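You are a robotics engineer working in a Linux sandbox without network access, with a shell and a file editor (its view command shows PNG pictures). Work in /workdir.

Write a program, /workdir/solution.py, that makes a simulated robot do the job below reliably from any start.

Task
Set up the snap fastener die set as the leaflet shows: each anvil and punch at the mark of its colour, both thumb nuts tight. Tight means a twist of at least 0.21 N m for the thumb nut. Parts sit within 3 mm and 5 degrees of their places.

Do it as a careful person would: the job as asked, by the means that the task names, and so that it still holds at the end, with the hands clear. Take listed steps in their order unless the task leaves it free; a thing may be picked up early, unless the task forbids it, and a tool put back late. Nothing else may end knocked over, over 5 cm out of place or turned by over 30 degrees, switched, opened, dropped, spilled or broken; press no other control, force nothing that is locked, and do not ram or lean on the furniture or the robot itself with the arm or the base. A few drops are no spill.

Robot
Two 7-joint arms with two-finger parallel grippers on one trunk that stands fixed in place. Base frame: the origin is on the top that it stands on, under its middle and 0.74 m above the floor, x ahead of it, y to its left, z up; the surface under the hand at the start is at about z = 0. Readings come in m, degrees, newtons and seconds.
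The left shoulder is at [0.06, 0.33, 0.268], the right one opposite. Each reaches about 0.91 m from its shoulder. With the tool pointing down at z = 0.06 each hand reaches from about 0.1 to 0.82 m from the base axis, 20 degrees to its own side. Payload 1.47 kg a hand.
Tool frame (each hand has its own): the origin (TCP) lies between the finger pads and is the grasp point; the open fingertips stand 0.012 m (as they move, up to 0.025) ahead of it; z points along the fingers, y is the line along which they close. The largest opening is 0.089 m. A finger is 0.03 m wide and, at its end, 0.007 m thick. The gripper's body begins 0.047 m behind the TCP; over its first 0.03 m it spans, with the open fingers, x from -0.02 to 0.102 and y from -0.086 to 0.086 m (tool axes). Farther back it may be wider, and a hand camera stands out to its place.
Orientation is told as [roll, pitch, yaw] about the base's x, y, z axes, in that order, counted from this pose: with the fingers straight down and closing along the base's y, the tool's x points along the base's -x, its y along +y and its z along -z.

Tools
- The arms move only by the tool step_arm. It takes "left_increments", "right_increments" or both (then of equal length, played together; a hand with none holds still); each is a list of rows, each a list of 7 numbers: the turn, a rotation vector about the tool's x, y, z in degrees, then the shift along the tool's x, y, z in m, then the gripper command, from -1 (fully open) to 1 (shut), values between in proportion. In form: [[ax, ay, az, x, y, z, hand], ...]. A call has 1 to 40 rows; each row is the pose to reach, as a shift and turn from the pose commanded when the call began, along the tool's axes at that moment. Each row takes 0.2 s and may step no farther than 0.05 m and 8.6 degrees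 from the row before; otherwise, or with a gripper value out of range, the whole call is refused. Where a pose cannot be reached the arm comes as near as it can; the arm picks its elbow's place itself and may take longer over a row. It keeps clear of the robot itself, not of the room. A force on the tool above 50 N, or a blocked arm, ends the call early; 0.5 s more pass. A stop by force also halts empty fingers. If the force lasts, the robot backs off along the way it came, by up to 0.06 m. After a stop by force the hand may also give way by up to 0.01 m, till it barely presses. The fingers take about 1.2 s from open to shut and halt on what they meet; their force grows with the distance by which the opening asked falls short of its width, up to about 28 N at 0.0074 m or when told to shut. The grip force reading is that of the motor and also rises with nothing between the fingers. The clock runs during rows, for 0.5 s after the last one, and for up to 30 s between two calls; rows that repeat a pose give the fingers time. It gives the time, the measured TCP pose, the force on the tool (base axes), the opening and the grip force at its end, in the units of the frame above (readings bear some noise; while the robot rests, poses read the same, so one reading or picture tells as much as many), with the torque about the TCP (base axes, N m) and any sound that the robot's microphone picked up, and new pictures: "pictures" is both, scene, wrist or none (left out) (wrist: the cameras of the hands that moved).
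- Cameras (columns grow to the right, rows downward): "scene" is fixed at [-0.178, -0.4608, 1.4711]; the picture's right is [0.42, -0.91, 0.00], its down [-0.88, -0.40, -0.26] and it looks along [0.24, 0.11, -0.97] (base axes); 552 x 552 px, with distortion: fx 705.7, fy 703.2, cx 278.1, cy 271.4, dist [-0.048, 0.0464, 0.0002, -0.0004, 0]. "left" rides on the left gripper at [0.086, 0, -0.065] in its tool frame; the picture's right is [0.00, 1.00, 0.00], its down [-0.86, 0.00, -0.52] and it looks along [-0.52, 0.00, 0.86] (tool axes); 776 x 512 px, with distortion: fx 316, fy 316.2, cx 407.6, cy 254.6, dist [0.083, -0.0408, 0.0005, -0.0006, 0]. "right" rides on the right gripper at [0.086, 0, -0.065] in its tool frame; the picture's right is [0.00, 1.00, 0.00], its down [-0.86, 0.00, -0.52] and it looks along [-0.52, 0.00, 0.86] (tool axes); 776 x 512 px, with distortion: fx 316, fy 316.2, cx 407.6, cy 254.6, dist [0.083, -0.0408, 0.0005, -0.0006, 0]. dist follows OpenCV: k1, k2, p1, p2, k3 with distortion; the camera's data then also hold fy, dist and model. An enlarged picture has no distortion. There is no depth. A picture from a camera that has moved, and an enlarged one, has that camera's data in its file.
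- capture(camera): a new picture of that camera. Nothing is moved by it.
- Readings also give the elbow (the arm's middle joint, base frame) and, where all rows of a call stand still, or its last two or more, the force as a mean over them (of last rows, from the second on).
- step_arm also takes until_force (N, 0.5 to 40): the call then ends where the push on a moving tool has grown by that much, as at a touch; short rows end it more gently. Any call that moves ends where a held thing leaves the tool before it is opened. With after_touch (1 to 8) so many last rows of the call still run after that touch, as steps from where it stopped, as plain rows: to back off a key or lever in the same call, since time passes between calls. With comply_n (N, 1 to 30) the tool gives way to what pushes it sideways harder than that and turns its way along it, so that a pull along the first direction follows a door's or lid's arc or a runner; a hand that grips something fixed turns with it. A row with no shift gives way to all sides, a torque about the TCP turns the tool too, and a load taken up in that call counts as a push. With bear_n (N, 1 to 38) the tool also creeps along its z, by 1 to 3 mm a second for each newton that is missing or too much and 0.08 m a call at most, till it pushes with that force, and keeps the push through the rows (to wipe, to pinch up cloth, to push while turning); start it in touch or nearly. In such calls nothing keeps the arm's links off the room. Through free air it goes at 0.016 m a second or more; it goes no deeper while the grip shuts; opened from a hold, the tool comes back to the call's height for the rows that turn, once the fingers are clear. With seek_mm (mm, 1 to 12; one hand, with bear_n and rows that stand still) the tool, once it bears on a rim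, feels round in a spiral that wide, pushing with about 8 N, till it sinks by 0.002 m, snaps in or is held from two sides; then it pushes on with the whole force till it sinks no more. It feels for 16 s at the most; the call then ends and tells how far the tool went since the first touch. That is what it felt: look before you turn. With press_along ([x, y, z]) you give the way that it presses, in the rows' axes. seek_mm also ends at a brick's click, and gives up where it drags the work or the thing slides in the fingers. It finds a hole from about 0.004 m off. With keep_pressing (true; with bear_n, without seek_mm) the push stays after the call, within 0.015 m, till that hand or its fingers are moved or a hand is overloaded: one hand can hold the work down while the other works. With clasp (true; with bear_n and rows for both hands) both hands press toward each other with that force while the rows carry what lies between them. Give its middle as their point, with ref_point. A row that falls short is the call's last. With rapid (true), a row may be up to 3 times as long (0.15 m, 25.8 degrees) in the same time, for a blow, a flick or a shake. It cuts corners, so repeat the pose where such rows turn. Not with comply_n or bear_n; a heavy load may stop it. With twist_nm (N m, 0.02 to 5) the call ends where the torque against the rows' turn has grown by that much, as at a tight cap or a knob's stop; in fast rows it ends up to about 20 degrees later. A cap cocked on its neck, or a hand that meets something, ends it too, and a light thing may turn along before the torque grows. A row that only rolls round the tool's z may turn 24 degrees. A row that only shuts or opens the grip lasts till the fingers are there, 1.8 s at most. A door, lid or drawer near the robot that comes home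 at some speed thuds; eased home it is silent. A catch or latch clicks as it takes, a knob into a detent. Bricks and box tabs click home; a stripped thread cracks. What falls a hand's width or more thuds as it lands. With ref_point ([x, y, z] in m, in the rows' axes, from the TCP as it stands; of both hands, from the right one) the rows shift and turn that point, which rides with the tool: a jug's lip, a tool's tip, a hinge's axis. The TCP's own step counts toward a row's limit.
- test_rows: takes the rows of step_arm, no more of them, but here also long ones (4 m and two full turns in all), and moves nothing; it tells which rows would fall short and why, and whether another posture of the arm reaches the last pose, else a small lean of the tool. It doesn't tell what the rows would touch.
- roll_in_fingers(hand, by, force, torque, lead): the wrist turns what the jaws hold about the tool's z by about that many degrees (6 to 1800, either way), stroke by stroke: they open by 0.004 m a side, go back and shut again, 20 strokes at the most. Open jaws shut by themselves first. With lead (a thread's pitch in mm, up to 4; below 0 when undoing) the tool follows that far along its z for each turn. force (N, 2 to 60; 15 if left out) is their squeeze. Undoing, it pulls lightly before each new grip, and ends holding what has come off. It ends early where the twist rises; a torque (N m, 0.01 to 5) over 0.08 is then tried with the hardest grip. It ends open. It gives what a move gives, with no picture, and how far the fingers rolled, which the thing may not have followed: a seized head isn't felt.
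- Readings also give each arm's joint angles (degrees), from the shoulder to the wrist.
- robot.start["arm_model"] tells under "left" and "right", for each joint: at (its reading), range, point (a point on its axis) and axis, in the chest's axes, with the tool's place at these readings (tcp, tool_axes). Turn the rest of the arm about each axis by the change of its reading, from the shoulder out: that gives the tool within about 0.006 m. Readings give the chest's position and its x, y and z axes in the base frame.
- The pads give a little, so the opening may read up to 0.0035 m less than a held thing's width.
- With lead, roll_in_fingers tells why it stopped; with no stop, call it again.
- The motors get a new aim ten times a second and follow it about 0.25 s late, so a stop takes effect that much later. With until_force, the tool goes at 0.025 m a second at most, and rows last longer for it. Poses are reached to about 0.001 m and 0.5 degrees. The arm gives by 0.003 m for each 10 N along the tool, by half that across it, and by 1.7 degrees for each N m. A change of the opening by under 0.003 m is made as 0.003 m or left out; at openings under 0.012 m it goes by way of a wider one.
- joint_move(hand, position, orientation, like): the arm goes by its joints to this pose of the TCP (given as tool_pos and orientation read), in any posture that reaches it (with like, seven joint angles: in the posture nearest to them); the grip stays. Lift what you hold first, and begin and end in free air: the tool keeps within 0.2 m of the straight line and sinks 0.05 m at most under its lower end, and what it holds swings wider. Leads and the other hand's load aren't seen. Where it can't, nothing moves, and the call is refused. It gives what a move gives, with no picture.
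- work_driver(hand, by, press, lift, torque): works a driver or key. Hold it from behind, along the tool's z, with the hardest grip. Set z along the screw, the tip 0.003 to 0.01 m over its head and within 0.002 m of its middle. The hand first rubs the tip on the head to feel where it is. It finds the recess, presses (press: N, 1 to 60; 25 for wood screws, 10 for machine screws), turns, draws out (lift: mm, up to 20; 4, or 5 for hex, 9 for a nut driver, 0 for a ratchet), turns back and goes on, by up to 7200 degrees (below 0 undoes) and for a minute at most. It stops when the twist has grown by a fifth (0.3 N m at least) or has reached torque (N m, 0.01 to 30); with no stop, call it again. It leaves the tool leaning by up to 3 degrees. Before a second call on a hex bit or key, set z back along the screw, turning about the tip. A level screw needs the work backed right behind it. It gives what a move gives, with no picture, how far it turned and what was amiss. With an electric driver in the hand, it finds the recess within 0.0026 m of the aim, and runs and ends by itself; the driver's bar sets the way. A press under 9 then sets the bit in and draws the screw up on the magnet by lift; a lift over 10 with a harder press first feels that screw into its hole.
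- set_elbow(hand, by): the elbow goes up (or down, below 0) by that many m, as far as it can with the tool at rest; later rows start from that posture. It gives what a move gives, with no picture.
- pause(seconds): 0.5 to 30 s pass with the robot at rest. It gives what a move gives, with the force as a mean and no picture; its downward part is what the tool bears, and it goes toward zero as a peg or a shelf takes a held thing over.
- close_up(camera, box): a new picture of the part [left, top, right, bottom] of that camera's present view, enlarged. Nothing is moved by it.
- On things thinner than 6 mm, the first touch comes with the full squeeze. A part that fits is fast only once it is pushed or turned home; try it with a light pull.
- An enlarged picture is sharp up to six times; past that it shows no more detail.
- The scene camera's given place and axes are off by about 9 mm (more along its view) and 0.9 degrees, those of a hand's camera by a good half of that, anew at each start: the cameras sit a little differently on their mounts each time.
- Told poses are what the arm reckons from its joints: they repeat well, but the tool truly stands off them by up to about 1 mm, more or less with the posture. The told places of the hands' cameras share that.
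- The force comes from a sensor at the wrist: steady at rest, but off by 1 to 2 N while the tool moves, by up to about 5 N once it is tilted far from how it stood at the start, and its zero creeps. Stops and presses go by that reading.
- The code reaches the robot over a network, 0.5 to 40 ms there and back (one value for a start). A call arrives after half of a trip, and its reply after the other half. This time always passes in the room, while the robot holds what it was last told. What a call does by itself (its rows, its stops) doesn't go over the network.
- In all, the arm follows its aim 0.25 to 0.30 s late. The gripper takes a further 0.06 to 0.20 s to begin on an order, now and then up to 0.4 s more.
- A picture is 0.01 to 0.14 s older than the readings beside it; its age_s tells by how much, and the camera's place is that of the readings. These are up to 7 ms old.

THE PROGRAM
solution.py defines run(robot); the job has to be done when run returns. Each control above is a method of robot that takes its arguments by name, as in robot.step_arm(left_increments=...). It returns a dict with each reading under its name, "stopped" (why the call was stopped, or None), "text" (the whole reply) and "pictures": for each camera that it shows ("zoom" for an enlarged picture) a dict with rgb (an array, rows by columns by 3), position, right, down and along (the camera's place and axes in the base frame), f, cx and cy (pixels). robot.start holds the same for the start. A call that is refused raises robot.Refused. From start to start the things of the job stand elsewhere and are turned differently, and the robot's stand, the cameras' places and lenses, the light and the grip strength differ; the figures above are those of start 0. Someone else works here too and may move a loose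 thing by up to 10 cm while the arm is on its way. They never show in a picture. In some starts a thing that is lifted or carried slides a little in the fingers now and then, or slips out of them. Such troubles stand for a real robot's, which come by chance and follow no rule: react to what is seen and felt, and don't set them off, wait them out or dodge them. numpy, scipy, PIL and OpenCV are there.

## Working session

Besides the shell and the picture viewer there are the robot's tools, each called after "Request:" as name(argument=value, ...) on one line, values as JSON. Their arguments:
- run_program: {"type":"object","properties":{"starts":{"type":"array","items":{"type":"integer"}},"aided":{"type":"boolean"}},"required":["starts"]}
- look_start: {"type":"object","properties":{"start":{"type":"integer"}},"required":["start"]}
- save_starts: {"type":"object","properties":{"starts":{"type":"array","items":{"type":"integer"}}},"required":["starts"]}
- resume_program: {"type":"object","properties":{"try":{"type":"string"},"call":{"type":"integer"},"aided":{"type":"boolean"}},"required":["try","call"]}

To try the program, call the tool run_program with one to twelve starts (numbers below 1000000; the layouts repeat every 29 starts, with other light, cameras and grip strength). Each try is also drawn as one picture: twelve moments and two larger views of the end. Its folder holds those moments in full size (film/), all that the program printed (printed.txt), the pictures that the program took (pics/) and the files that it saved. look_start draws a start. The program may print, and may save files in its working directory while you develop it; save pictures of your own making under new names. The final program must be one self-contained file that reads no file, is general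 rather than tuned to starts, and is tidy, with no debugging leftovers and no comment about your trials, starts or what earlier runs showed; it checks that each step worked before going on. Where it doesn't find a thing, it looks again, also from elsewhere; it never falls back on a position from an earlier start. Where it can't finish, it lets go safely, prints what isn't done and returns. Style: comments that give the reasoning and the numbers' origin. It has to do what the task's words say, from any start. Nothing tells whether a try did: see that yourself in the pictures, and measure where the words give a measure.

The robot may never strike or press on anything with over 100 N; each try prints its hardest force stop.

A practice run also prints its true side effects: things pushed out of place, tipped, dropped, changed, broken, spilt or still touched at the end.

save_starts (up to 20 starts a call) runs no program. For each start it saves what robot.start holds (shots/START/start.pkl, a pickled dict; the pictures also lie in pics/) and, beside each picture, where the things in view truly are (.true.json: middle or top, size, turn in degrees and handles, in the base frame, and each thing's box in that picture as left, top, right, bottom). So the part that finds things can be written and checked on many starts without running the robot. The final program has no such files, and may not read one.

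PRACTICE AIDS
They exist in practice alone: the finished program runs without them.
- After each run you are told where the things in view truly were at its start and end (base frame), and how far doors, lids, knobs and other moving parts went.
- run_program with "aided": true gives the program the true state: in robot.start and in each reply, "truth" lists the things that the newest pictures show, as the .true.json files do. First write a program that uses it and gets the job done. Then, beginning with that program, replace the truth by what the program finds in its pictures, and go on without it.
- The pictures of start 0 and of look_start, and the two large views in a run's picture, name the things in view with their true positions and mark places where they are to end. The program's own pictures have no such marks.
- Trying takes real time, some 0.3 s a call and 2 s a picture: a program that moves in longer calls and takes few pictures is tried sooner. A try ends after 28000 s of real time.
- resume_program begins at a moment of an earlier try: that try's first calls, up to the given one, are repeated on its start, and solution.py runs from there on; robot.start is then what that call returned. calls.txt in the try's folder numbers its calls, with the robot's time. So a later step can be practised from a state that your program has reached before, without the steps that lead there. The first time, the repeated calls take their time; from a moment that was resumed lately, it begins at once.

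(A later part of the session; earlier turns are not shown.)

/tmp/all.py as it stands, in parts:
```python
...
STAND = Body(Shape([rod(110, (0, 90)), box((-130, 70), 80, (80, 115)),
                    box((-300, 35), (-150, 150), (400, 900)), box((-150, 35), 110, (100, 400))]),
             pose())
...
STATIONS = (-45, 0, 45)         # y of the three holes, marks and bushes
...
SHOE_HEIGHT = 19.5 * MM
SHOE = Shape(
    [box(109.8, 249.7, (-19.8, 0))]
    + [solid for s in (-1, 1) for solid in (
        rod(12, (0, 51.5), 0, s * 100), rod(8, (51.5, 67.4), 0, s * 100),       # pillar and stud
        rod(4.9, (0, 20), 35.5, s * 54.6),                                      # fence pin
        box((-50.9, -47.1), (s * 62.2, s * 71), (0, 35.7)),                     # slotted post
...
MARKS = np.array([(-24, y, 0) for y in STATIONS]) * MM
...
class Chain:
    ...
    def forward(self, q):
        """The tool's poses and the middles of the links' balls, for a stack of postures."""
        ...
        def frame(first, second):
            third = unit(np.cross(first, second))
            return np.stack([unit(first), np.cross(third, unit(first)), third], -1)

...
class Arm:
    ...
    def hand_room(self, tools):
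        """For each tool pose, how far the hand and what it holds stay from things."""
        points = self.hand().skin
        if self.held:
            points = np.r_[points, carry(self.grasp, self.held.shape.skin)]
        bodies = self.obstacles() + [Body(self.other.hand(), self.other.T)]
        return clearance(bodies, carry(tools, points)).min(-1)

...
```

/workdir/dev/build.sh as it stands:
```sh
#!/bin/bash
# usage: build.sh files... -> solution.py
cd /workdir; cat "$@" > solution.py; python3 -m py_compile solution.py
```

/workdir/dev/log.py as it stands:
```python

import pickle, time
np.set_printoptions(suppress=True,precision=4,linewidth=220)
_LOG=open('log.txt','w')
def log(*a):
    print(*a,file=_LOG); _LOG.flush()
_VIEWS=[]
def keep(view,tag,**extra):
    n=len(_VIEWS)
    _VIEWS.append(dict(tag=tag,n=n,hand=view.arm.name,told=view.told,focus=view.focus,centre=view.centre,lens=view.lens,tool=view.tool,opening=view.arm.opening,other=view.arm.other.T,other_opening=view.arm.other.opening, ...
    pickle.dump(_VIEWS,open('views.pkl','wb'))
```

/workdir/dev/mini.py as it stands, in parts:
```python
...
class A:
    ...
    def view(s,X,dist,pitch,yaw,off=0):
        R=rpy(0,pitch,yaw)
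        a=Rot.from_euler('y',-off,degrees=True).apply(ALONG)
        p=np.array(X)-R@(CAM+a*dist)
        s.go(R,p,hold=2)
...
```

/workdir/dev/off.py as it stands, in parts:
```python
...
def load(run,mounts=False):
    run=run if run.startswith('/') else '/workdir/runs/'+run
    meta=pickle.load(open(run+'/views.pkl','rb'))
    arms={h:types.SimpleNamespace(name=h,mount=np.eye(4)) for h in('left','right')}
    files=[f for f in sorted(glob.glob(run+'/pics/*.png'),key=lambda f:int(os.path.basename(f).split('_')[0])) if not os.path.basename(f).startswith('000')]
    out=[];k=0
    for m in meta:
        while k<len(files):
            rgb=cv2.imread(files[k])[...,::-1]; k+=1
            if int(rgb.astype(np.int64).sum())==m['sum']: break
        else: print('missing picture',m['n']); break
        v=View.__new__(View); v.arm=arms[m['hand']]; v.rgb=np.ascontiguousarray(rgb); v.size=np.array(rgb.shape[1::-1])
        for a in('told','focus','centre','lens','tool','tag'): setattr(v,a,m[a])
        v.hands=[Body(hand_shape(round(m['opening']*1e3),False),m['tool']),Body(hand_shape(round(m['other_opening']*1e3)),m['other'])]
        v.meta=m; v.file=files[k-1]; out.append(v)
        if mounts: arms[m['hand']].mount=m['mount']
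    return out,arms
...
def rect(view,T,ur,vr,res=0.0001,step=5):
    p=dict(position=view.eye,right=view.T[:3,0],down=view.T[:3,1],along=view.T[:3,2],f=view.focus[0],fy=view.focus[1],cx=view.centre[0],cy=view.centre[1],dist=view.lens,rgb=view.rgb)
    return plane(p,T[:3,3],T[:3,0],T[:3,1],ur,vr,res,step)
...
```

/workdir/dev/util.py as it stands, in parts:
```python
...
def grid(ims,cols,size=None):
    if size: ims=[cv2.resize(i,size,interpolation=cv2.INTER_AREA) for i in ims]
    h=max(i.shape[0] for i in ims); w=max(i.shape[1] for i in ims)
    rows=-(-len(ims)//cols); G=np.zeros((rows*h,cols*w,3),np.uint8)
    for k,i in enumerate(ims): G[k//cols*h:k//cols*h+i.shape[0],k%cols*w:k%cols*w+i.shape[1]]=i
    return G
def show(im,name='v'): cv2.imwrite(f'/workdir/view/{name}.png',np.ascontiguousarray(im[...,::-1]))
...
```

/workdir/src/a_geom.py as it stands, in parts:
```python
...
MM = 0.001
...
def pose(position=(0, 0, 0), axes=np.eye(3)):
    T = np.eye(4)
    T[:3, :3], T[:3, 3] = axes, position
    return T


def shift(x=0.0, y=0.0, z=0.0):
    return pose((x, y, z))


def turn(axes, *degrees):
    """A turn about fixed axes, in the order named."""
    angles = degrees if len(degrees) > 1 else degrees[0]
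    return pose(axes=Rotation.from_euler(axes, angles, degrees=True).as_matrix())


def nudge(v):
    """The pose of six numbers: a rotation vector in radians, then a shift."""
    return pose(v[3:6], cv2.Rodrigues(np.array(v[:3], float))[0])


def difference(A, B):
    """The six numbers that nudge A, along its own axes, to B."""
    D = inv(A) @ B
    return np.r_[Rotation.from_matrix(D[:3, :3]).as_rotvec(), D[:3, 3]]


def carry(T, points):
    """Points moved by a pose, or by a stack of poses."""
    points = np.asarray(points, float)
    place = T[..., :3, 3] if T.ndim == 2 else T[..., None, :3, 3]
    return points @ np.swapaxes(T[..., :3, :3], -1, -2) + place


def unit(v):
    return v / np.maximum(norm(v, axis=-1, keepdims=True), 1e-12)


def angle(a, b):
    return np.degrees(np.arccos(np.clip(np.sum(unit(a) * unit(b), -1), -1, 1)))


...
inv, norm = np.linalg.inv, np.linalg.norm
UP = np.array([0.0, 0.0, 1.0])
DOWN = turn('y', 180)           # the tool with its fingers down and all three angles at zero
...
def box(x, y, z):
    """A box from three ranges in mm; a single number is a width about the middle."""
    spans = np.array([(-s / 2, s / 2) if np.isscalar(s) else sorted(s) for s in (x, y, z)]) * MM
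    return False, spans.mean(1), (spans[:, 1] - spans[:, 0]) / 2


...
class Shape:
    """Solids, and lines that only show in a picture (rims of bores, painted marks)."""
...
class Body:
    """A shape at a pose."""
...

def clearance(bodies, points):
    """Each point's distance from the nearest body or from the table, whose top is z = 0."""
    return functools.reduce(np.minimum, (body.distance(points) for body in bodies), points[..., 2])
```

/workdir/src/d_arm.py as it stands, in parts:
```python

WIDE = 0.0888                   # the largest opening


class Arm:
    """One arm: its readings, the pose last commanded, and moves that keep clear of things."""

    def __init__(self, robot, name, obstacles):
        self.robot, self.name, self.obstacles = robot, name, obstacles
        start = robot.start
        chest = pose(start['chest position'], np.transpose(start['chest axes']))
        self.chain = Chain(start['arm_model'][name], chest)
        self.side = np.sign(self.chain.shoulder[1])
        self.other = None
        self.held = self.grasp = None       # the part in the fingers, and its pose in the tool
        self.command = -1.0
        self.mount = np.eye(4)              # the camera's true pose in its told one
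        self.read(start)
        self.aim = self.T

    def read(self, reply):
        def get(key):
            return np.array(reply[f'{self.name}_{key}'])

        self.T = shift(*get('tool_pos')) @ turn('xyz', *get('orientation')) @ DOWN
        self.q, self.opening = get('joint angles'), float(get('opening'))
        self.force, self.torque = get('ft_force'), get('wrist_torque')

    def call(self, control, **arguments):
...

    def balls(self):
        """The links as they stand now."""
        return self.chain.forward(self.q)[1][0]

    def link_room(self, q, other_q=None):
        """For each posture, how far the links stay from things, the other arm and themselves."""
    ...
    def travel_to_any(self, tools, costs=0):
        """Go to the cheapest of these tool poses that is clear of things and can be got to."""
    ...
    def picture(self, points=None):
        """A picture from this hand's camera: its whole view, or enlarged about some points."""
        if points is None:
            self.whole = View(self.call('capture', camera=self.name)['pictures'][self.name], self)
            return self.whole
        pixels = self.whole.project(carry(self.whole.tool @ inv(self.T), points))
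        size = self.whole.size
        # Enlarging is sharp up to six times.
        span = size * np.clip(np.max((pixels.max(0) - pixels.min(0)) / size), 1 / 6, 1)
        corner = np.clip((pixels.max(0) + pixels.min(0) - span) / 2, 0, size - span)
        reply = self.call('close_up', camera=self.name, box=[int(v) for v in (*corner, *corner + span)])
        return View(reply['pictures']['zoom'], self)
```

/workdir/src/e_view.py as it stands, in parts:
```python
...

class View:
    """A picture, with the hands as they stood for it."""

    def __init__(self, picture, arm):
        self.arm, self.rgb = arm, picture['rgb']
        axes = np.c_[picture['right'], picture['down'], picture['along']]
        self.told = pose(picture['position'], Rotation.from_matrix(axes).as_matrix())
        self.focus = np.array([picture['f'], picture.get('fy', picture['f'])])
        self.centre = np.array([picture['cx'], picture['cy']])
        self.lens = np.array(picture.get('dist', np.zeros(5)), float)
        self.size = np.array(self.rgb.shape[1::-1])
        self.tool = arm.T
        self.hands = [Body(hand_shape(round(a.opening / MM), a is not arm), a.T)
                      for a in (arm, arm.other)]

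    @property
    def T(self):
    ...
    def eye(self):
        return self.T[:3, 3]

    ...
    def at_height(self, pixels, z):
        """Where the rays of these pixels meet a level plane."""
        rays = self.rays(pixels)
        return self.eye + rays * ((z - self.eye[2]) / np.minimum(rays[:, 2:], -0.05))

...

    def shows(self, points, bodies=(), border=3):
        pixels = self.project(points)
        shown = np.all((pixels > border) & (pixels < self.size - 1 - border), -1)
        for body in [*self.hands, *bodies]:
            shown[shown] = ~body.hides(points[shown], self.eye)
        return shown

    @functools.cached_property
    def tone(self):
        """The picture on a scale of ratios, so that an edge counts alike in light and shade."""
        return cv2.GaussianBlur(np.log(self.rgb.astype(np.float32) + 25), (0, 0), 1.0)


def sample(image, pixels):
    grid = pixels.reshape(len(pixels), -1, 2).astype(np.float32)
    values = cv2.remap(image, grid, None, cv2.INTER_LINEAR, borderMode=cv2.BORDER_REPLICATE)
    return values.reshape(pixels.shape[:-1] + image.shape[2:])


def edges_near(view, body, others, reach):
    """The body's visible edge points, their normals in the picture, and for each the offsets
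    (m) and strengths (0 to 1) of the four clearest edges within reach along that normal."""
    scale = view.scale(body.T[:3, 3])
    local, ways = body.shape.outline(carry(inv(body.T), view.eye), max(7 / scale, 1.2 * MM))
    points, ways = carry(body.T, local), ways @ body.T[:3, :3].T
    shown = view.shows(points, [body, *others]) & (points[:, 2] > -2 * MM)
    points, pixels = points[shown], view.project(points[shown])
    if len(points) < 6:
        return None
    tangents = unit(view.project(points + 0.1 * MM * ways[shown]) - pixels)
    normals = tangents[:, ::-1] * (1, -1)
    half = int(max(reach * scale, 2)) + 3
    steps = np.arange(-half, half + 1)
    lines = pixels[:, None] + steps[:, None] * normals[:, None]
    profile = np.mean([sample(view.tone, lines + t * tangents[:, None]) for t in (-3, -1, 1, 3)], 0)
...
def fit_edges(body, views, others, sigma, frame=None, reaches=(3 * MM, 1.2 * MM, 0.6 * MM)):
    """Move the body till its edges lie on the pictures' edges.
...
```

View /workdir/view/v.png

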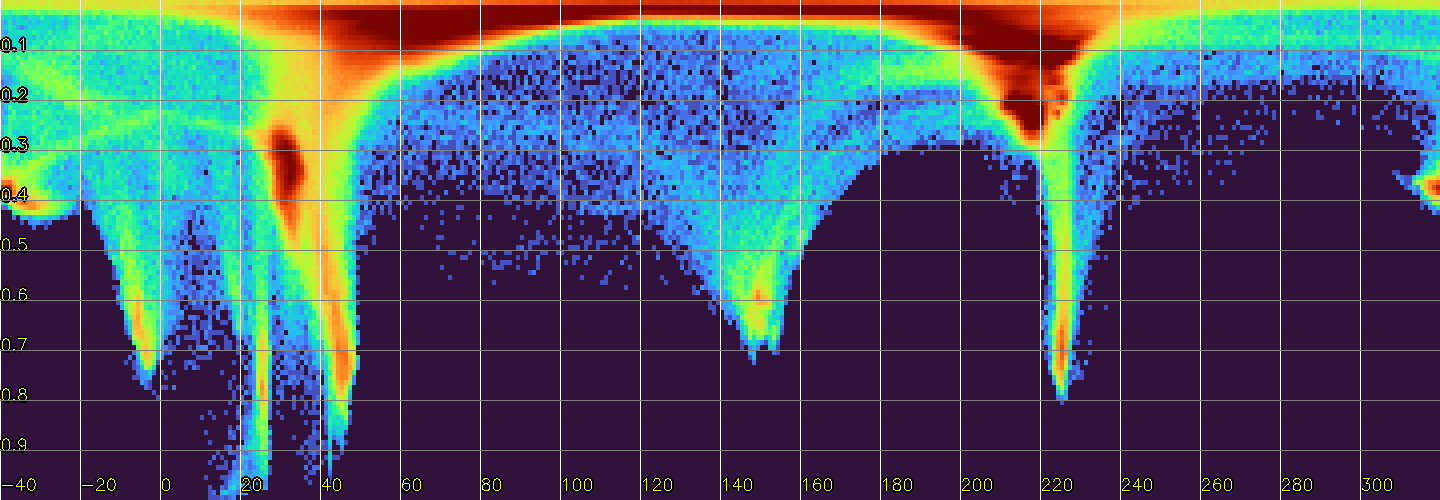

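```bash
cd /workdir; python3 - <<'E'
s=open('/workdir/src/e_view.py').read()
s=s.replace('''class View:
    """A picture, with the hands as they stood for it."""
''','''# Hue from, hue to (degrees) and least saturation, once the table's colour is taken for white.
COLOURS = {'red': (-20, 9, 0.33), 'orange': (12, 29, 0.55), 'wood': (24, 38, 0.22),
           'yellow': (36, 58, 0.42), 'green': (120, 170, 0.3), 'blue': (215, 245, 0.38)}
DIE_COLOURS = ('red', 'green', 'blue')


class View:
    """A picture, with the robot as it stood for it."""
''')
s=s.replace('''                      for a in (arm, arm.other)]
''','''                      for a in (arm, arm.other)]
        self.links = [Balls(a.chain.forward(a.q)[1][0], a.chain.radii) for a in (arm, arm.other)]
''')
s=s.replace("for body in [*self.hands, *bodies]:","for body in [*self.hands, *self.links, *bodies]:")
s=s.replace('''

def sample(''','''
    @functools.cached_property
    def masks(self):
        """Where the picture has each colour. Black is under half of the table's brightness."""
        smooth = cv2.GaussianBlur(self.rgb.astype(np.float32), (0, 0), 0.7)
        hue, saturation, value = cv2.split(cv2.cvtColor(smooth / self.arm.white, cv2.COLOR_RGB2HSV))
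        lit = value > 0.12
        masks = {name: ((hue - low) % 360 < high - low) & (saturation > least) & lit
                 for name, (low, high, least) in COLOURS.items()}
        masks['wood'] &= ~masks['orange'] & ~masks['yellow']
        masks['black'] = (value < 0.42) & ((saturation < 0.38) | ~lit)
        return {name: mask.astype(np.uint8) for name, mask in masks.items()}

    def blobs(self, colour, z):
        """The patches of a colour, taken to lie at height z: their middles and their areas."""
        _, _, stats, middles = cv2.connectedComponentsWithStats(self.masks[colour])
        large = np.flatnonzero(stats[1:, cv2.CC_STAT_AREA] > 8) + 1
        if len(large) == 0:
            return np.zeros((0, 3)), np.zeros(0)
        points = self.at_height(middles[large], z)
        depth = carry(inv(self.T), points)[:, 2]
        # Off the axis a patch is seen stretched by the inverse cosine of its angle.
        facing = depth / norm(points - self.eye, axis=1)
        return points, stats[large, cv2.CC_STAT_AREA] * (depth / self.focus[0]) ** 2 * facing


def sample(''')
open('/workdir/src/e_view.py','w').write(s)
s=open('/workdir/src/a_geom.py').read()
s=s.replace('''def clearance(''','''class Balls:
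    """An arm's links, as far as they hide things."""

    def __init__(self, middles, radii):
        self.middles, self.radii = middles, radii

    def hides(self, points, eye):
        ways, middles = points - eye, self.middles - eye
        share = np.clip(ways @ middles.T / np.sum(ways ** 2, 1, keepdims=True), 0, 1)
        return np.any(norm(share[..., None] * ways[:, None] - middles, axis=-1) < self.radii, 1)


def cuboid(middle, half):
    """The corners of a box that is square to the base."""
    return middle + np.array(list(itertools.product((-1, 1), repeat=3))) * half


def clearance(''')
open('/workdir/src/a_geom.py','w').write(s)
s=open('/workdir/src/d_arm.py').read()
s=s.replace('''    def balls(self):
        """The links as they stand now."""
        return self.chain.forward(self.q)[1][0]

''','')
s=s.replace('''WIDE = 0.0888                   # the largest opening
''','''WIDE = 0.0888                   # the largest opening
CAMERA = np.array([0.086, 0, -0.065])


def viewpoint(point, distance, slant, heading):
    """The tool pose from which the camera sees a point, this many degrees off the plumb line,
    looking toward this heading. The line of sight is 24 degrees off the tool's z, which is near
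    the picture's middle and between the open fingers."""
    T = turn('yz', 24 - slant, heading) @ DOWN
    return shift(*(point - carry(T, CAMERA + distance * carry(turn('y', -24), UP)))) @ T
''')
s=s.replace('''        self.read(start)
''','''        self.white = None                   # the table's colour in this camera
        self.read(start)
''')
s=s.replace('''        if points is None:
            self.whole = View(self.call('capture', camera=self.name)['pictures'][self.name], self)
            return self.whole
''','''        if points is None:
            self.whole = View(self.call('capture', camera=self.name)['pictures'][self.name], self)
            return self.whole
''')
open('/workdir/src/d_arm.py','w').write(s)
E
cat > src/f_shoe.py <<'E'


# ---------------------------------------------------------------------------------------------
# The shoe is the one thing that is bolted down, so it also serves to calibrate the cameras.
# ---------------------------------------------------------------------------------------------

def spot_shoe(view):
    """The shoe's pose and the colours of its marks in the order of STATIONS, or None."""
    marks = []
    for colour in DIE_COLOURS:
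        points, areas = view.blobs(colour, SHOE_HEIGHT)
        # A mark has 420 square mm; a post may hide a part of it.
        marks.append([(p, colour) for p in points[(areas > 120 * MM ** 2) & (areas < 600 * MM ** 2)]])
    best, best_share = None, 0.6
    for trio in itertools.product(*marks):
        for (a, first), (b, second), (c, third) in itertools.permutations(trio):
            if abs(norm(c - a) - 0.09) < 0.013 and norm((a + c) / 2 - b) < 0.007:
                y = unit(c - a)
                T = pose(b, np.c_[np.cross(y, UP), y, UP]) @ shift(*-MARKS[1])
                T, share = fit_edges(Body(SHOE, T), [view], [], (1, 1, 3, 8, 8, 12),
                                     reaches=np.array([8, 4, 2, 1, 0.6]) * MM)
                if share > best_share:
                    best, best_share = (T, [first, second, third]), share
    return best


def calibrate(arm, sightings):
    """Find the camera's true place on the hand from poses of the shoe seen in several views,
    each given in that view's camera frame. Returns the shoe's pose and the worst misfit (m)."""
    first_view, first_seen = sightings[0]
    first = first_view.T @ first_seen
    level = pose(first[:3, 3] * (1, 1, 0) + SHOE_HEIGHT * UP) @ turn(
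        'z', np.degrees(np.arctan2(first[1, 0], first[0, 0])))

    def misfits(v):
        shoe = level @ nudge(np.r_[0, 0, v[6:]])
        return np.array([difference(shoe, view.told @ nudge(v[:6]) @ seen) for view, seen in sightings])

    def residuals(v):
        # A sighting is good to 0.1 degrees and 0.3 mm, the told mount to 0.6 degrees and 7 mm.
        return np.r_[(misfits(v) / np.repeat([0.002, 0.3 * MM], 3)).ravel(),
                     v[:6] / np.repeat([0.01, 7 * MM], 3), v[9] / (0.3 * MM)]

    v = least_squares(residuals, np.zeros(10), x_scale=MM).x
    arm.mount = nudge(v[:6])
    return level @ nudge(np.r_[0, 0, v[6:]]), np.abs(misfits(v)[:, 3:]).max()
E
cat > dev/collect2.py <<'E'

def run(robot):
    obst=[STAND,Body(Shape([box((520,800),2000,(0,280)),box((0,800),2000,(0,85)),box((650,800),2000,(0,900))]),pose())]
    L,R=[Arm(robot,n,lambda:obst) for n in('left','right')]
    L.other,R.other=R,L
    def park(a):
        a.travel_to_any([shift(0.16,0.62*a.side,0.33)@turn('z',-150*a.side)@DOWN])
    H=np.arange(-180,180,15)
    def over(a,x,y):
        a.travel_to_any([viewpoint(np.array([x,y,0]),0.42,8,h) for h in H],np.abs(H))
        a.call('pause',seconds=0.5); v=a.picture()
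        if a.white is None: a.white=np.median(v.rgb.reshape(-1,3),0).astype(np.float32)
        keep(v,'survey'); return v
    S=None; out={}
    for a in (L,R):
        v=over(a,0.25,0.0 if S is None else S[1,3])
        S,colours=spot_shoe(v); sight=[]
        for h0,slant in ((0,20),(90,35),(180,20),(270,35)):
            try:
                hs=np.array([-45,-30,-15,0,15,30,45])
                a.travel_to_any([viewpoint(S[:3,3],0.3,slant,h0+h) for h in hs],2*np.abs(hs))
                a.call('pause',seconds=0.5); v=a.picture(cuboid(S[:3,3],(0.075,0.15,0.01))); keep(v,'shoe')
                t=time.time(); f=spot_shoe(v)
                if f: sight.append((v,inv(v.T)@f[0]))
                log(a.name,h0,f and f[1],time.time()-t)
            except Trouble as e: log(e)
        S,miss=calibrate(a,sight); log(a.name,S[:3,3],difference(np.eye(4),a.mount),miss,a.white); out[a.name]=(S,a.mount,a.white)
        for x,y in ([(0.42,0.08),(0.42,0.33),(0.2,0.33)] if a is L else [(0.42,-0.17),(0.42,-0.42),(0.2,-0.42),(0.2,-0.2)]):
            try: over(a,x,S[1,3]+y)
            except Trouble as e: log(e)
        park(a)
    pickle.dump(out,open('cal.pkl','wb'))
E
python3 - <<'E'
s=open('/workdir/dev/log.py').read()
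s=s.replace("q=view.arm.q,","q=view.arm.q,links=[(b.middles,b.radii) for b in view.links],white=view.arm.white,")
open('/workdir/dev/log.py','w').write(s)
s=open('/workdir/dev/off.py').read()
s=s.replace("        v.meta=m;","        v.links=[Balls(*b) for b in m.get('links',[])]\n        if m.get('white') is not None: v.arm.white=m['white']\n        v.meta=m;")
s+='''
def load2(run):
    views,arms=load(run); out=pickle.load(open('/workdir/runs/'+run+'/cal.pkl','rb'))
    for h in arms: arms[h].mount=out[h][1]
    return views,out['left'][0]
'''
open('/workdir/dev/off.py','w').write(s)
E
dev/build.sh src/*.py dev/log.py dev/collect2.py
```

```text
(no output)
```

Request:
run_program(starts=[2], aided=true)

```text
start 2: the program crashed; ended at 0 s after 0 calls; force stops 0; side effects: none; picture: runs/009_start2/film.png
truly, at the start (base frame, m): anvil middle [0.304, 0.276, 0.013], turned 102.0 degrees; punch middle [0.339, 0.217, 0.01], turned 71.0 degrees; urethane spring middle [0.389, 0.028, 0.01], turned -7.0 degrees; anvil middle [0.14, 0.2, 0.013], turned -105.0 degrees; punch middle [0.335, 0.36, 0.038], turned -90.0 degrees; urethane spring middle [0.448, -0.181, 0.01], turned -140.0 degrees; anvil middle [0.079, 0.216, 0.013], turned -79.0 degrees; punch middle [0.36, 0.281, 0.034], turned -34.0 degrees; urethane spring middle [0.405, -0.034, 0.01], turned 175.0 degrees; cloth fence middle [0.147, 0.049, 0.008], turned 124.0 degrees; guide plate middle [0.378, -0.437, 0.01], turned 165.0 degrees; pillar spacer middle [0.407, 0.115, 0.02], turned -161.0 degrees; pillar spacer middle [0.124, -0.057, 0.02], turned 150.0 degrees; finger guard middle [0.425, 0.39, 0.035], turned -90.0 degrees; thumb nut middle [0.265, -0.277, 0.009],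 turned 17.0 degrees; thumb nut middle [0.356, -0.265, 0.009], turned 134.0 degrees
truly, at the end (base frame, m): anvil middle [0.304, 0.276, 0.013], turned 102.0 degrees; punch middle [0.339, 0.217, 0.01], turned 71.0 degrees; urethane spring middle [0.389, 0.028, 0.01], turned -7.0 degrees; anvil middle [0.14, 0.2, 0.013], turned -105.0 degrees; punch middle [0.335, 0.36, 0.038], turned -90.0 degrees; urethane spring middle [0.448, -0.181, 0.01], turned -140.0 degrees; anvil middle [0.079, 0.216, 0.013], turned -79.0 degrees; punch middle [0.36, 0.281, 0.034], turned -34.0 degrees; urethane spring middle [0.405, -0.034, 0.01], turned 175.0 degrees; cloth fence middle [0.147, 0.049, 0.008], turned 124.0 degrees; guide plate middle [0.378, -0.437, 0.01], turned 165.0 degrees; pillar spacer middle [0.407, 0.115, 0.02], turned -161.0 degrees; pillar spacer middle [0.124, -0.057, 0.02], turned 150.0 degrees; finger guard middle [0.425, 0.39, 0.035], turned -90.0 degrees; thumb nut middle [0.265, -0.277, 0.009], turned 17.0 degrees; thumb nut middle [0.356, -0.265, 0.009], turned 134.0 degrees
Traceback (most recent call last):
  File "solution.py", line 802, in run
    v=over(a,0.25,0.0 if S is None else S[1,3])
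  File "solution.py", line 796, in over
    a.travel_to_any([viewpoint(np.array([x,y,0]),0.42,8,h) for h in H],np.abs(H))
    ~~~~~~~~~~~~~~~^^^^^^^^^^^^^^^^^^^^^^^^^^^^^^^^^^^^^^^^^^^^^^^^^^^^^^^^^^^^^^
  File "solution.py", line 549, in travel_to_any
    raise failure
<run_path>.Trouble: the left arm cannot reach there
```

```bash
cd /workdir/dev; cat > t8.py <<'E'
from off import *
for s in range(20):
    st=pickle.load(open(f'../shots/{s}/start.pkl','rb'))
    print(s,st['left_tool_pos'],st['left_orientation'],st['right_tool_pos'],st['right_orientation'])
st=pickle.load(open(f'../shots/2/start.pkl','rb'))
robot=types.SimpleNamespace(start=st)
obst=[STAND,Body(Shape([box((520,800),2000,(0,280)),box((0,800),2000,(0,85)),box((650,800),2000,(0,900))]),pose())]
L,R=[Arm(robot,n,lambda:obst) for n in('left','right')]
L.other,R.other=R,L
H=np.arange(-180,180,15)
T=np.array([viewpoint(np.array([.25,0,0]),0.42,8,h) for h in H]); print(T[12]); print(L.hand_room(T))
E
python3 t8.py
```

```text
0 [0.3178, -0.0429, 0.3845] [0.0, 0.0, -0.1] [0.0683, -0.7303, 0.3188] [0.0, 0.0, 0.0]
1 [0.389, -0.0438, 0.2912] [-0.1, -0.1, -0.1] [0.4081, -0.4298, 0.3709] [0.0, 0.1, 0.1]
2 [0.3281, 0.3266, 0.3755] [0.0, 0.1, 0.0] [0.39, -0.0345, 0.3338] [0.0, -0.1, 0.0]
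3 [0.3585, 0.1578, 0.3411] [0.0, 0.0, 0.0] [0.3603, -0.1529, 0.3614] [-0.1, 0.1, 0.0]
4 [0.482, 0.4172, 0.3054] [0.0, 0.0, 0.0] [0.391, -0.0281, 0.336] [0.0, 0.0, -0.1]
5 [0.3626, 0.1482, 0.3258] [0.0, -0.1, -0.1] [0.3714, -0.1241, 0.3188] [-0.3, 0.0, 0.2]
6 [0.3916, 0.2457, 0.3413] [-0.1, -0.1, 0.0] [0.3578, -0.1593, 0.3343] [0.0, 0.0, 0.0]
7 [0.4626, -0.0115, 0.2989] [0.0, 0.0, 0.0] [0.4003, -0.5198, 0.3089] [0.1, 0.0, -0.1]
8 [0.3841, 0.076, 0.3839] [0.0, 0.0, 0.0] [0.3783, -0.2663, 0.334] [0.1, -0.1, 0.0]
9 [0.3639, 0.1451, 0.3388] [0.1, 0.0, -0.1] [0.3465, -0.1826, 0.3582] [0.0, 0.0, 0.0]
10 [0.3696, 0.1295, 0.3435] [0.0, 0.0, 0.0] [0.335, -0.2041, 0.3837] [0.0, 0.1, 0.0]
11 [0.3966, 0.5031, 0.2879] [-0.1, 0.0, -0.1] [0.39, 0.0276, 0.36] [0.1, 0.1, 0.0]
12 [0.4335, 0.4505, 0.346] [0.0, 0.0, 0.0] [0.3877, -0.0553, 0.3642] [0.0, 0.0, -0.1]
13 [0.4234, 0.5057, 0.3565] [0.0, 0.0, 0.0] [0.4632, 0.0041, 0.3617] [0.0, 0.0, 0.0]
14 [0.4628, -0.0018, 0.3591] [0.0, 0.0, 0.0] [0.3558, -0.2966, 0.3782] [0.3, 0.0, -0.2]
15 [0.4629, -0.0123, 0.3537] [0.0, 0.0, 0.0] [0.3551, -0.3995, 0.3275] [-0.1, -0.1, -0.1]
16 [0.4309, 0.171, 0.3069] [0.0, -0.1, 0.2] [0.4101, -0.2145, 0.3139] [0.0, 0.1, -0.1]
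17 [0.4183, 0.3924, 0.3234] [0.1, 0.0, 0.0] [0.462, -0.0146, 0.3019] [-0.1, 0.0, 0.2]
18 [0.4525, 0.4573, 0.3392] [0.0, -0.1, 0.0] [0.4615, -0.0298, 0.29] [0.0, 0.0, 0.0]
19 [0.3704, 0.1273, 0.3667] [0.0, 0.0, 0.0] [0.3304, -0.2102, 0.3514] [0.0, 0.0, 0.0]
[[-0.96  0.   -0.28  0.26]
 [ 0.    1.    0.    0.  ]
 [ 0.28  0.   -0.96  0.33]
 [ 0.    0.    0.    1.  ]]
[ 0.01  0.01  0.   -0.01 -0.01 -0.01 -0.01 -0.01 -0.01 -0.01 -0.01 -0.01 -0.01 -0.01 -0.01 -0.01 -0.01  0.    0.01  0.   -0.01 -0.01 -0.01 -0.01]
```

```bash
cd /workdir; sed -i 's/^    S=None; out={}$/    S=None; out={}; park(R)/' dev/collect2.py; dev/build.sh src/*.py dev/log.py dev/collect2.py
```

```text
(no output)
```

Request:
run_program(starts=[2,3,4,5], aided=true)

```text
start 2: the program ran to its end; ended at 79 s after 59 calls; force stops 0; side effects: none; picture: runs/010_start2/film.png
truly, at the start (base frame, m): anvil middle [0.304, 0.276, 0.013], turned 102.0 degrees; punch middle [0.339, 0.217, 0.01], turned 71.0 degrees; urethane spring middle [0.389, 0.028, 0.01], turned -7.0 degrees; anvil middle [0.14, 0.2, 0.013], turned -105.0 degrees; punch middle [0.335, 0.36, 0.038], turned -90.0 degrees; urethane spring middle [0.448, -0.181, 0.01], turned -140.0 degrees; anvil middle [0.079, 0.216, 0.013], turned -79.0 degrees; punch middle [0.36, 0.281, 0.034], turned -34.0 degrees; urethane spring middle [0.405, -0.034, 0.01], turned 175.0 degrees; cloth fence middle [0.147, 0.049, 0.008], turned 124.0 degrees; guide plate middle [0.378, -0.437, 0.01], turned 165.0 degrees; pillar spacer middle [0.407, 0.115, 0.02], turned -161.0 degrees; pillar spacer middle [0.124, -0.057, 0.02], turned 150.0 degrees; finger guard middle [0.425, 0.39, 0.035], turned -90.0 degrees; thumb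 nut middle [0.265, -0.277, 0.009], turned 17.0 degrees; thumb nut middle [0.356, -0.265, 0.009], turned 134.0 degrees
truly, at the end (base frame, m): anvil middle [0.304, 0.276, 0.013], turned 102.0 degrees; punch middle [0.339, 0.217, 0.01], turned 71.0 degrees; urethane spring middle [0.389, 0.028, 0.01], turned -7.0 degrees; anvil middle [0.14, 0.2, 0.013], turned -105.0 degrees; punch middle [0.335, 0.36, 0.038], turned -90.0 degrees; urethane spring middle [0.448, -0.181, 0.01], turned -140.0 degrees; anvil middle [0.079, 0.216, 0.013], turned -79.0 degrees; punch middle [0.36, 0.281, 0.034], turned -34.0 degrees; urethane spring middle [0.405, -0.034, 0.01], turned 175.0 degrees; cloth fence middle [0.147, 0.049, 0.008], turned 124.0 degrees; guide plate middle [0.378, -0.437, 0.01], turned 165.0 degrees; pillar spacer middle [0.407, 0.115, 0.02], turned -161.0 degrees; pillar spacer middle [0.124, -0.057, 0.02], turned 150.0 degrees; finger guard middle [0.425, 0.39, 0.035], turned -90.0 degrees; thumb nut middle [0.265, -0.277, 0.009], turned 17.0 degrees; thumb nut middle [0.356, -0.265, 0.009], turned 134.0 degrees

start 3: the program ran to its end; ended at 81 s after 62 calls; force stops 0; side effects: none; picture: runs/010_start3/film.png
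truly, at the start (base frame, m): anvil middle [0.188, 0.207, 0.013], turned 55.0 degrees; punch middle [0.418, 0.124, 0.01], turned -77.0 degrees; urethane spring middle [0.217, -0.279, 0.01], turned 111.0 degrees; anvil middle [0.284, 0.143, 0.013], turned 47.0 degrees; punch middle [0.377, 0.302, 0.01], turned 15.0 degrees; urethane spring middle [0.497, -0.199, 0.01], turned -163.0 degrees; anvil middle [0.162, 0.202, 0.013], turned 86.0 degrees; punch middle [0.335, 0.21, 0.038], turned -90.0 degrees; urethane spring middle [0.414, -0.516, 0.01], turned 34.0 degrees; cloth fence middle [0.417, 0.017, 0.008], turned 33.0 degrees; guide plate middle [0.342, -0.359, 0.01], turned -55.0 degrees; pillar spacer middle [0.529, -0.27, 0.02], turned -75.0 degrees; pillar spacer middle [0.181, -0.114, 0.02], turned 135.0 degrees; finger guard middle [0.425, 0.29, 0.035], turned -90.0 degrees; thumb nut middle [0.155, -0.441, 0.009], turned 163.0 degrees; thumb nut middle [0.175, -0.384, 0.009], turned 53.0 degrees
truly, at the end (base frame, m): anvil middle [0.188, 0.207, 0.013], turned 55.0 degrees; punch middle [0.418, 0.124, 0.01], turned -77.0 degrees; urethane spring middle [0.217, -0.279, 0.01], turned 111.0 degrees; anvil middle [0.284, 0.143, 0.013], turned 47.0 degrees; punch middle [0.377, 0.302, 0.01], turned 15.0 degrees; urethane spring middle [0.497, -0.199, 0.01], turned -163.0 degrees; anvil middle [0.162, 0.202, 0.013], turned 86.0 degrees; punch middle [0.335, 0.21, 0.038], turned -90.0 degrees; urethane spring middle [0.414, -0.516, 0.01], turned 34.0 degrees; cloth fence middle [0.417, 0.017, 0.008], turned 33.0 degrees; guide plate middle [0.342, -0.359, 0.01], turned -55.0 degrees; pillar spacer middle [0.529, -0.27, 0.02], turned -75.0 degrees; pillar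 spacer middle [0.181, -0.114, 0.02], turned 135.0 degrees; finger guard middle [0.425, 0.29, 0.035], turned -90.0 degrees; thumb nut middle [0.155, -0.441, 0.009], turned 163.0 degrees; thumb nut middle [0.175, -0.384, 0.009], turned 53.0 degrees

start 4: the program ran to its end; ended at 85 s after 63 calls; force stops 0; side effects: none; picture: runs/010_start4/film.png
truly, at the start (base frame, m): anvil middle [0.153, 0.173, 0.013], turned 81.0 degrees; punch middle [0.29, 0.213, 0.01], turned 151.0 degrees; urethane spring middle [0.192, -0.182, 0.01], turned -161.0 degrees; anvil middle [0.264, 0.218, 0.011], turned -43.0 degrees; punch middle [0.335, 0.36, 0.038], turned -90.0 degrees; urethane spring middle [0.313, -0.173, 0.01], turned -63.0 degrees; anvil middle [0.157, 0.233, 0.013], turned -11.0 degrees; punch middle [0.335, 0.31, 0.038], turned -90.0 degrees; urethane spring middle [0.215, -0.096, 0.01], turned 177.0 degrees; cloth fence middle [0.209, 0.46, 0.008], turned -143.0 degrees; guide plate middle [0.409, -0.111, 0.01], turned -107.0 degrees; pillar spacer middle [0.269, -0.381, 0.02], turned 151.0 degrees; finger guard middle [0.425, 0.39, 0.035], turned -90.0 degrees; thumb nut middle [0.253, -0.306, 0.009], turned -13.0 degrees; leaflet middle [0.602, 0.042, 0.133], turned -92.0 degrees; binding reel middle [0.665, 0.55, 0.013], turned -90.0 degrees
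truly, at the end (base frame, m): anvil middle [0.153, 0.173, 0.013], turned 81.0 degrees; punch middle [0.29, 0.213, 0.01], turned 151.0 degrees; urethane spring middle [0.192, -0.182, 0.01], turned -161.0 degrees; anvil middle [0.264, 0.218, 0.011], turned -43.0 degrees; punch middle [0.335, 0.36, 0.038], turned -90.0 degrees; urethane spring middle [0.313, -0.173, 0.01], turned -63.0 degrees; anvil middle [0.157, 0.233, 0.013], turned -11.0 degrees; punch middle [0.335, 0.31, 0.038], turned -90.0 degrees; urethane spring middle [0.215, -0.096, 0.01], turned 177.0 degrees; cloth fence middle [0.209, 0.46, 0.008], turned -143.0 degrees; guide plate middle [0.409, -0.111, 0.01], turned -107.0 degrees; pillar spacer middle [0.142, -0.092, 0.02], turned -120.0 degrees; pillar spacer middle [0.269, -0.381, 0.02], turned 151.0 degrees; finger guard middle [0.425, 0.39, 0.035], turned -90.0 degrees; thumb nut middle [0.143, -0.249, 0.009], turned 33.0 degrees; thumb nut middle [0.253, -0.306, 0.009], turned -13.0 degrees

start 5: the program ran to its end; ended at 80 s after 59 calls; force stops 0; side effects: none; picture: runs/010_start5/film.png
truly, at the start (base frame, m): anvil middle [0.166, 0.194, 0.013], turned 101.0 degrees; punch middle [0.408, 0.174, 0.01], turned 58.0 degrees; urethane spring middle [0.188, -0.073, 0.01], turned -138.0 degrees; anvil middle [0.372, 0.247, 0.013], turned 173.0 degrees; punch middle [0.329, 0.427, 0.01], turned -110.0 degrees; urethane spring middle [0.347, -0.212, 0.01], turned 22.0 degrees; anvil middle [0.224, 0.371, 0.013], turned -45.0 degrees; punch middle [0.335, 0.31, 0.038], turned -90.0 degrees; urethane spring middle [0.194, -0.212, 0.01], turned -69.0 degrees; cloth fence middle [0.15, 0.076, 0.008], turned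 -137.0 degrees; guide plate middle [0.421, -0.104, 0.01], turned 99.0 degrees; pillar spacer middle [0.269, -0.133, 0.02], turned 127.0 degrees; pillar spacer middle [0.305, -0.483, 0.02], turned -136.0 degrees; finger guard middle [0.425, 0.39, 0.035], turned -90.0 degrees; thumb nut middle [0.234, -0.34, 0.009], turned 27.0 degrees; thumb nut middle [0.503, -0.28, 0.009], turned 132.0 degrees
truly, at the end (base frame, m): anvil middle [0.166, 0.194, 0.013], turned 101.0 degrees; punch middle [0.408, 0.174, 0.01], turned 58.0 degrees; urethane spring middle [0.188, -0.073, 0.01], turned -138.0 degrees; anvil middle [0.372, 0.247, 0.013], turned 173.0 degrees; punch middle [0.329, 0.427, 0.01], turned -110.0 degrees; urethane spring middle [0.347, -0.212, 0.01], turned 22.0 degrees; anvil middle [0.224, 0.371, 0.013], turned -45.0 degrees; punch middle [0.335, 0.31, 0.038], turned -90.0 degrees; urethane spring middle [0.194, -0.212, 0.01], turned -69.0 degrees; cloth fence middle [0.15, 0.076, 0.008], turned -137.0 degrees; guide plate middle [0.421, -0.104, 0.01], turned 99.0 degrees; pillar spacer middle [0.269, -0.133, 0.02], turned 127.0 degrees; pillar spacer middle [0.305, -0.483, 0.02], turned -136.0 degrees; finger guard middle [0.425, 0.39, 0.035], turned -90.0 degrees; thumb nut middle [0.234, -0.34, 0.009], turned 27.0 degrees; thumb nut middle [0.503, -0.28, 0.009], turned 132.0 degrees
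```

```bash
cd /workdir; cat runs/010_start*/log.txt
```

```text
left 0 ['green', 'blue', 'red'] 0.22404789924621582
left 90 ['green', 'blue', 'red'] 0.1622936725616455
left 180 ['green', 'blue', 'red'] 0.16524910926818848
left 270 ['green', 'blue', 'red'] 0.15103888511657715
left [0.2951 0.0402 0.0196] [ 0.0018 -0.0022 -0.0049  0.0011 -0.0046  0.0034] 0.0005186356599489808 [140. 132. 114.]
right 0 ['green', 'blue', 'red'] 0.1669788360595703
right 90 ['green', 'blue', 'red'] 0.13696956634521484
right 180 ['green', 'blue', 'red'] 0.15490245819091797
right 270 ['green', 'blue', 'red'] 0.13491249084472656
right [0.2956 0.0399 0.0196] [ 0.0029 -0.001   0.0048 -0.0045  0.0045 -0.002 ] 0.00033815685039605484 [136. 126. 105.]
left 0 ['green', 'blue', 'red'] 0.19710040092468262
left 90 ['green', 'blue', 'red'] 0.15668010711669922
left 180 ['green', 'blue', 'red'] 0.18575716018676758
left 270 ['green', 'blue', 'red'] 0.1580343246459961
left [ 0.2949 -0.0595  0.0195] [-0.0024 -0.005   0.0014 -0.005  -0.0022  0.0067] 0.0004336697790284644 [143. 139. 121.]
right 0 ['green', 'blue', 'red'] 0.16842389106750488
right 90 ['green', 'blue', 'red'] 0.14178180694580078
right 180 ['green', 'blue', 'red'] 0.15657329559326172
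right 270 ['green', 'blue', 'red'] 0.21820664405822754
right [ 0.2944 -0.0601  0.0196] [-0.004   0.006   0.0036  0.0048 -0.0017  0.0097] 0.00029379950807843086 [161. 151. 128.]
left 0 ['green', 'blue', 'red'] 0.1729869842529297
left 90 ['green', 'blue', 'red'] 0.14728498458862305
left 180 ['green', 'blue', 'red'] 0.18253040313720703
left 270 ['green', 'blue', 'red'] 0.14254021644592285
left [0.2949 0.0398 0.0195] [ 0.0058 -0.0012 -0.0008  0.0031 -0.0029 -0.0014] 0.0004098840340267633 [150. 140. 125.]
right 0 ['green', 'blue', 'red'] 0.16349077224731445
right 90 ['green', 'blue', 'red'] 0.19128942489624023
right 180 ['green', 'blue', 'red'] 0.1621718406677246
right 270 ['green', 'blue', 'red'] 0.13809704780578613
right [0.2952 0.0404 0.0195] [-0.0065 -0.0029 -0.0049 -0.0002 -0.0023 -0.0014] 0.0004647744551682341 [152. 146. 132.]
left 0 ['green', 'blue', 'red'] 0.19131708145141602
left 90 ['green', 'blue', 'red'] 0.17409515380859375
left 180 ['green', 'blue', 'red'] 0.16803860664367676
left 270 ['green', 'blue', 'red'] 0.1502079963684082
left [0.2952 0.0394 0.0195] [ 0.0051  0.0027  0.0014  0.0042 -0.0033 -0.0003] 0.00046284676924463614 [141. 138. 120.]
right 0 ['green', 'blue', 'red'] 0.1627976894378662
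right 90 ['green', 'blue', 'red'] 0.13861608505249023
right 180 ['green', 'blue', 'red'] 0.15212559700012207
right 270 ['green', 'blue', 'red'] 0.14069604873657227
right [0.2944 0.0387 0.0194] [-0.0119 -0.0018 -0.0109  0.0017  0.0029 -0.0111] 0.0008256157818588815 [131. 127. 110.]
```

```bash
cd /workdir/dev; cat > t9.py <<'E'
from dims import *
V,S=load2('010_start4')
sv=[v for v in V if v.tag=='survey']
T=shift(0.602,0.042,0)@turn('z',-2)@shift(-0.0965,0,0)@turn('y',28)
P=T@pose(axes=np.array([[0,0,-1],[-1,0,0],[0,1,0.]]))
ims=[rect(v,P,(-240,240),(-20,320),0.00055,20) for v in (sv[0],sv[1],sv[4],sv[5])]
show(grid(ims,2))
E
python3 t9.py
```

```text
(no output)
```

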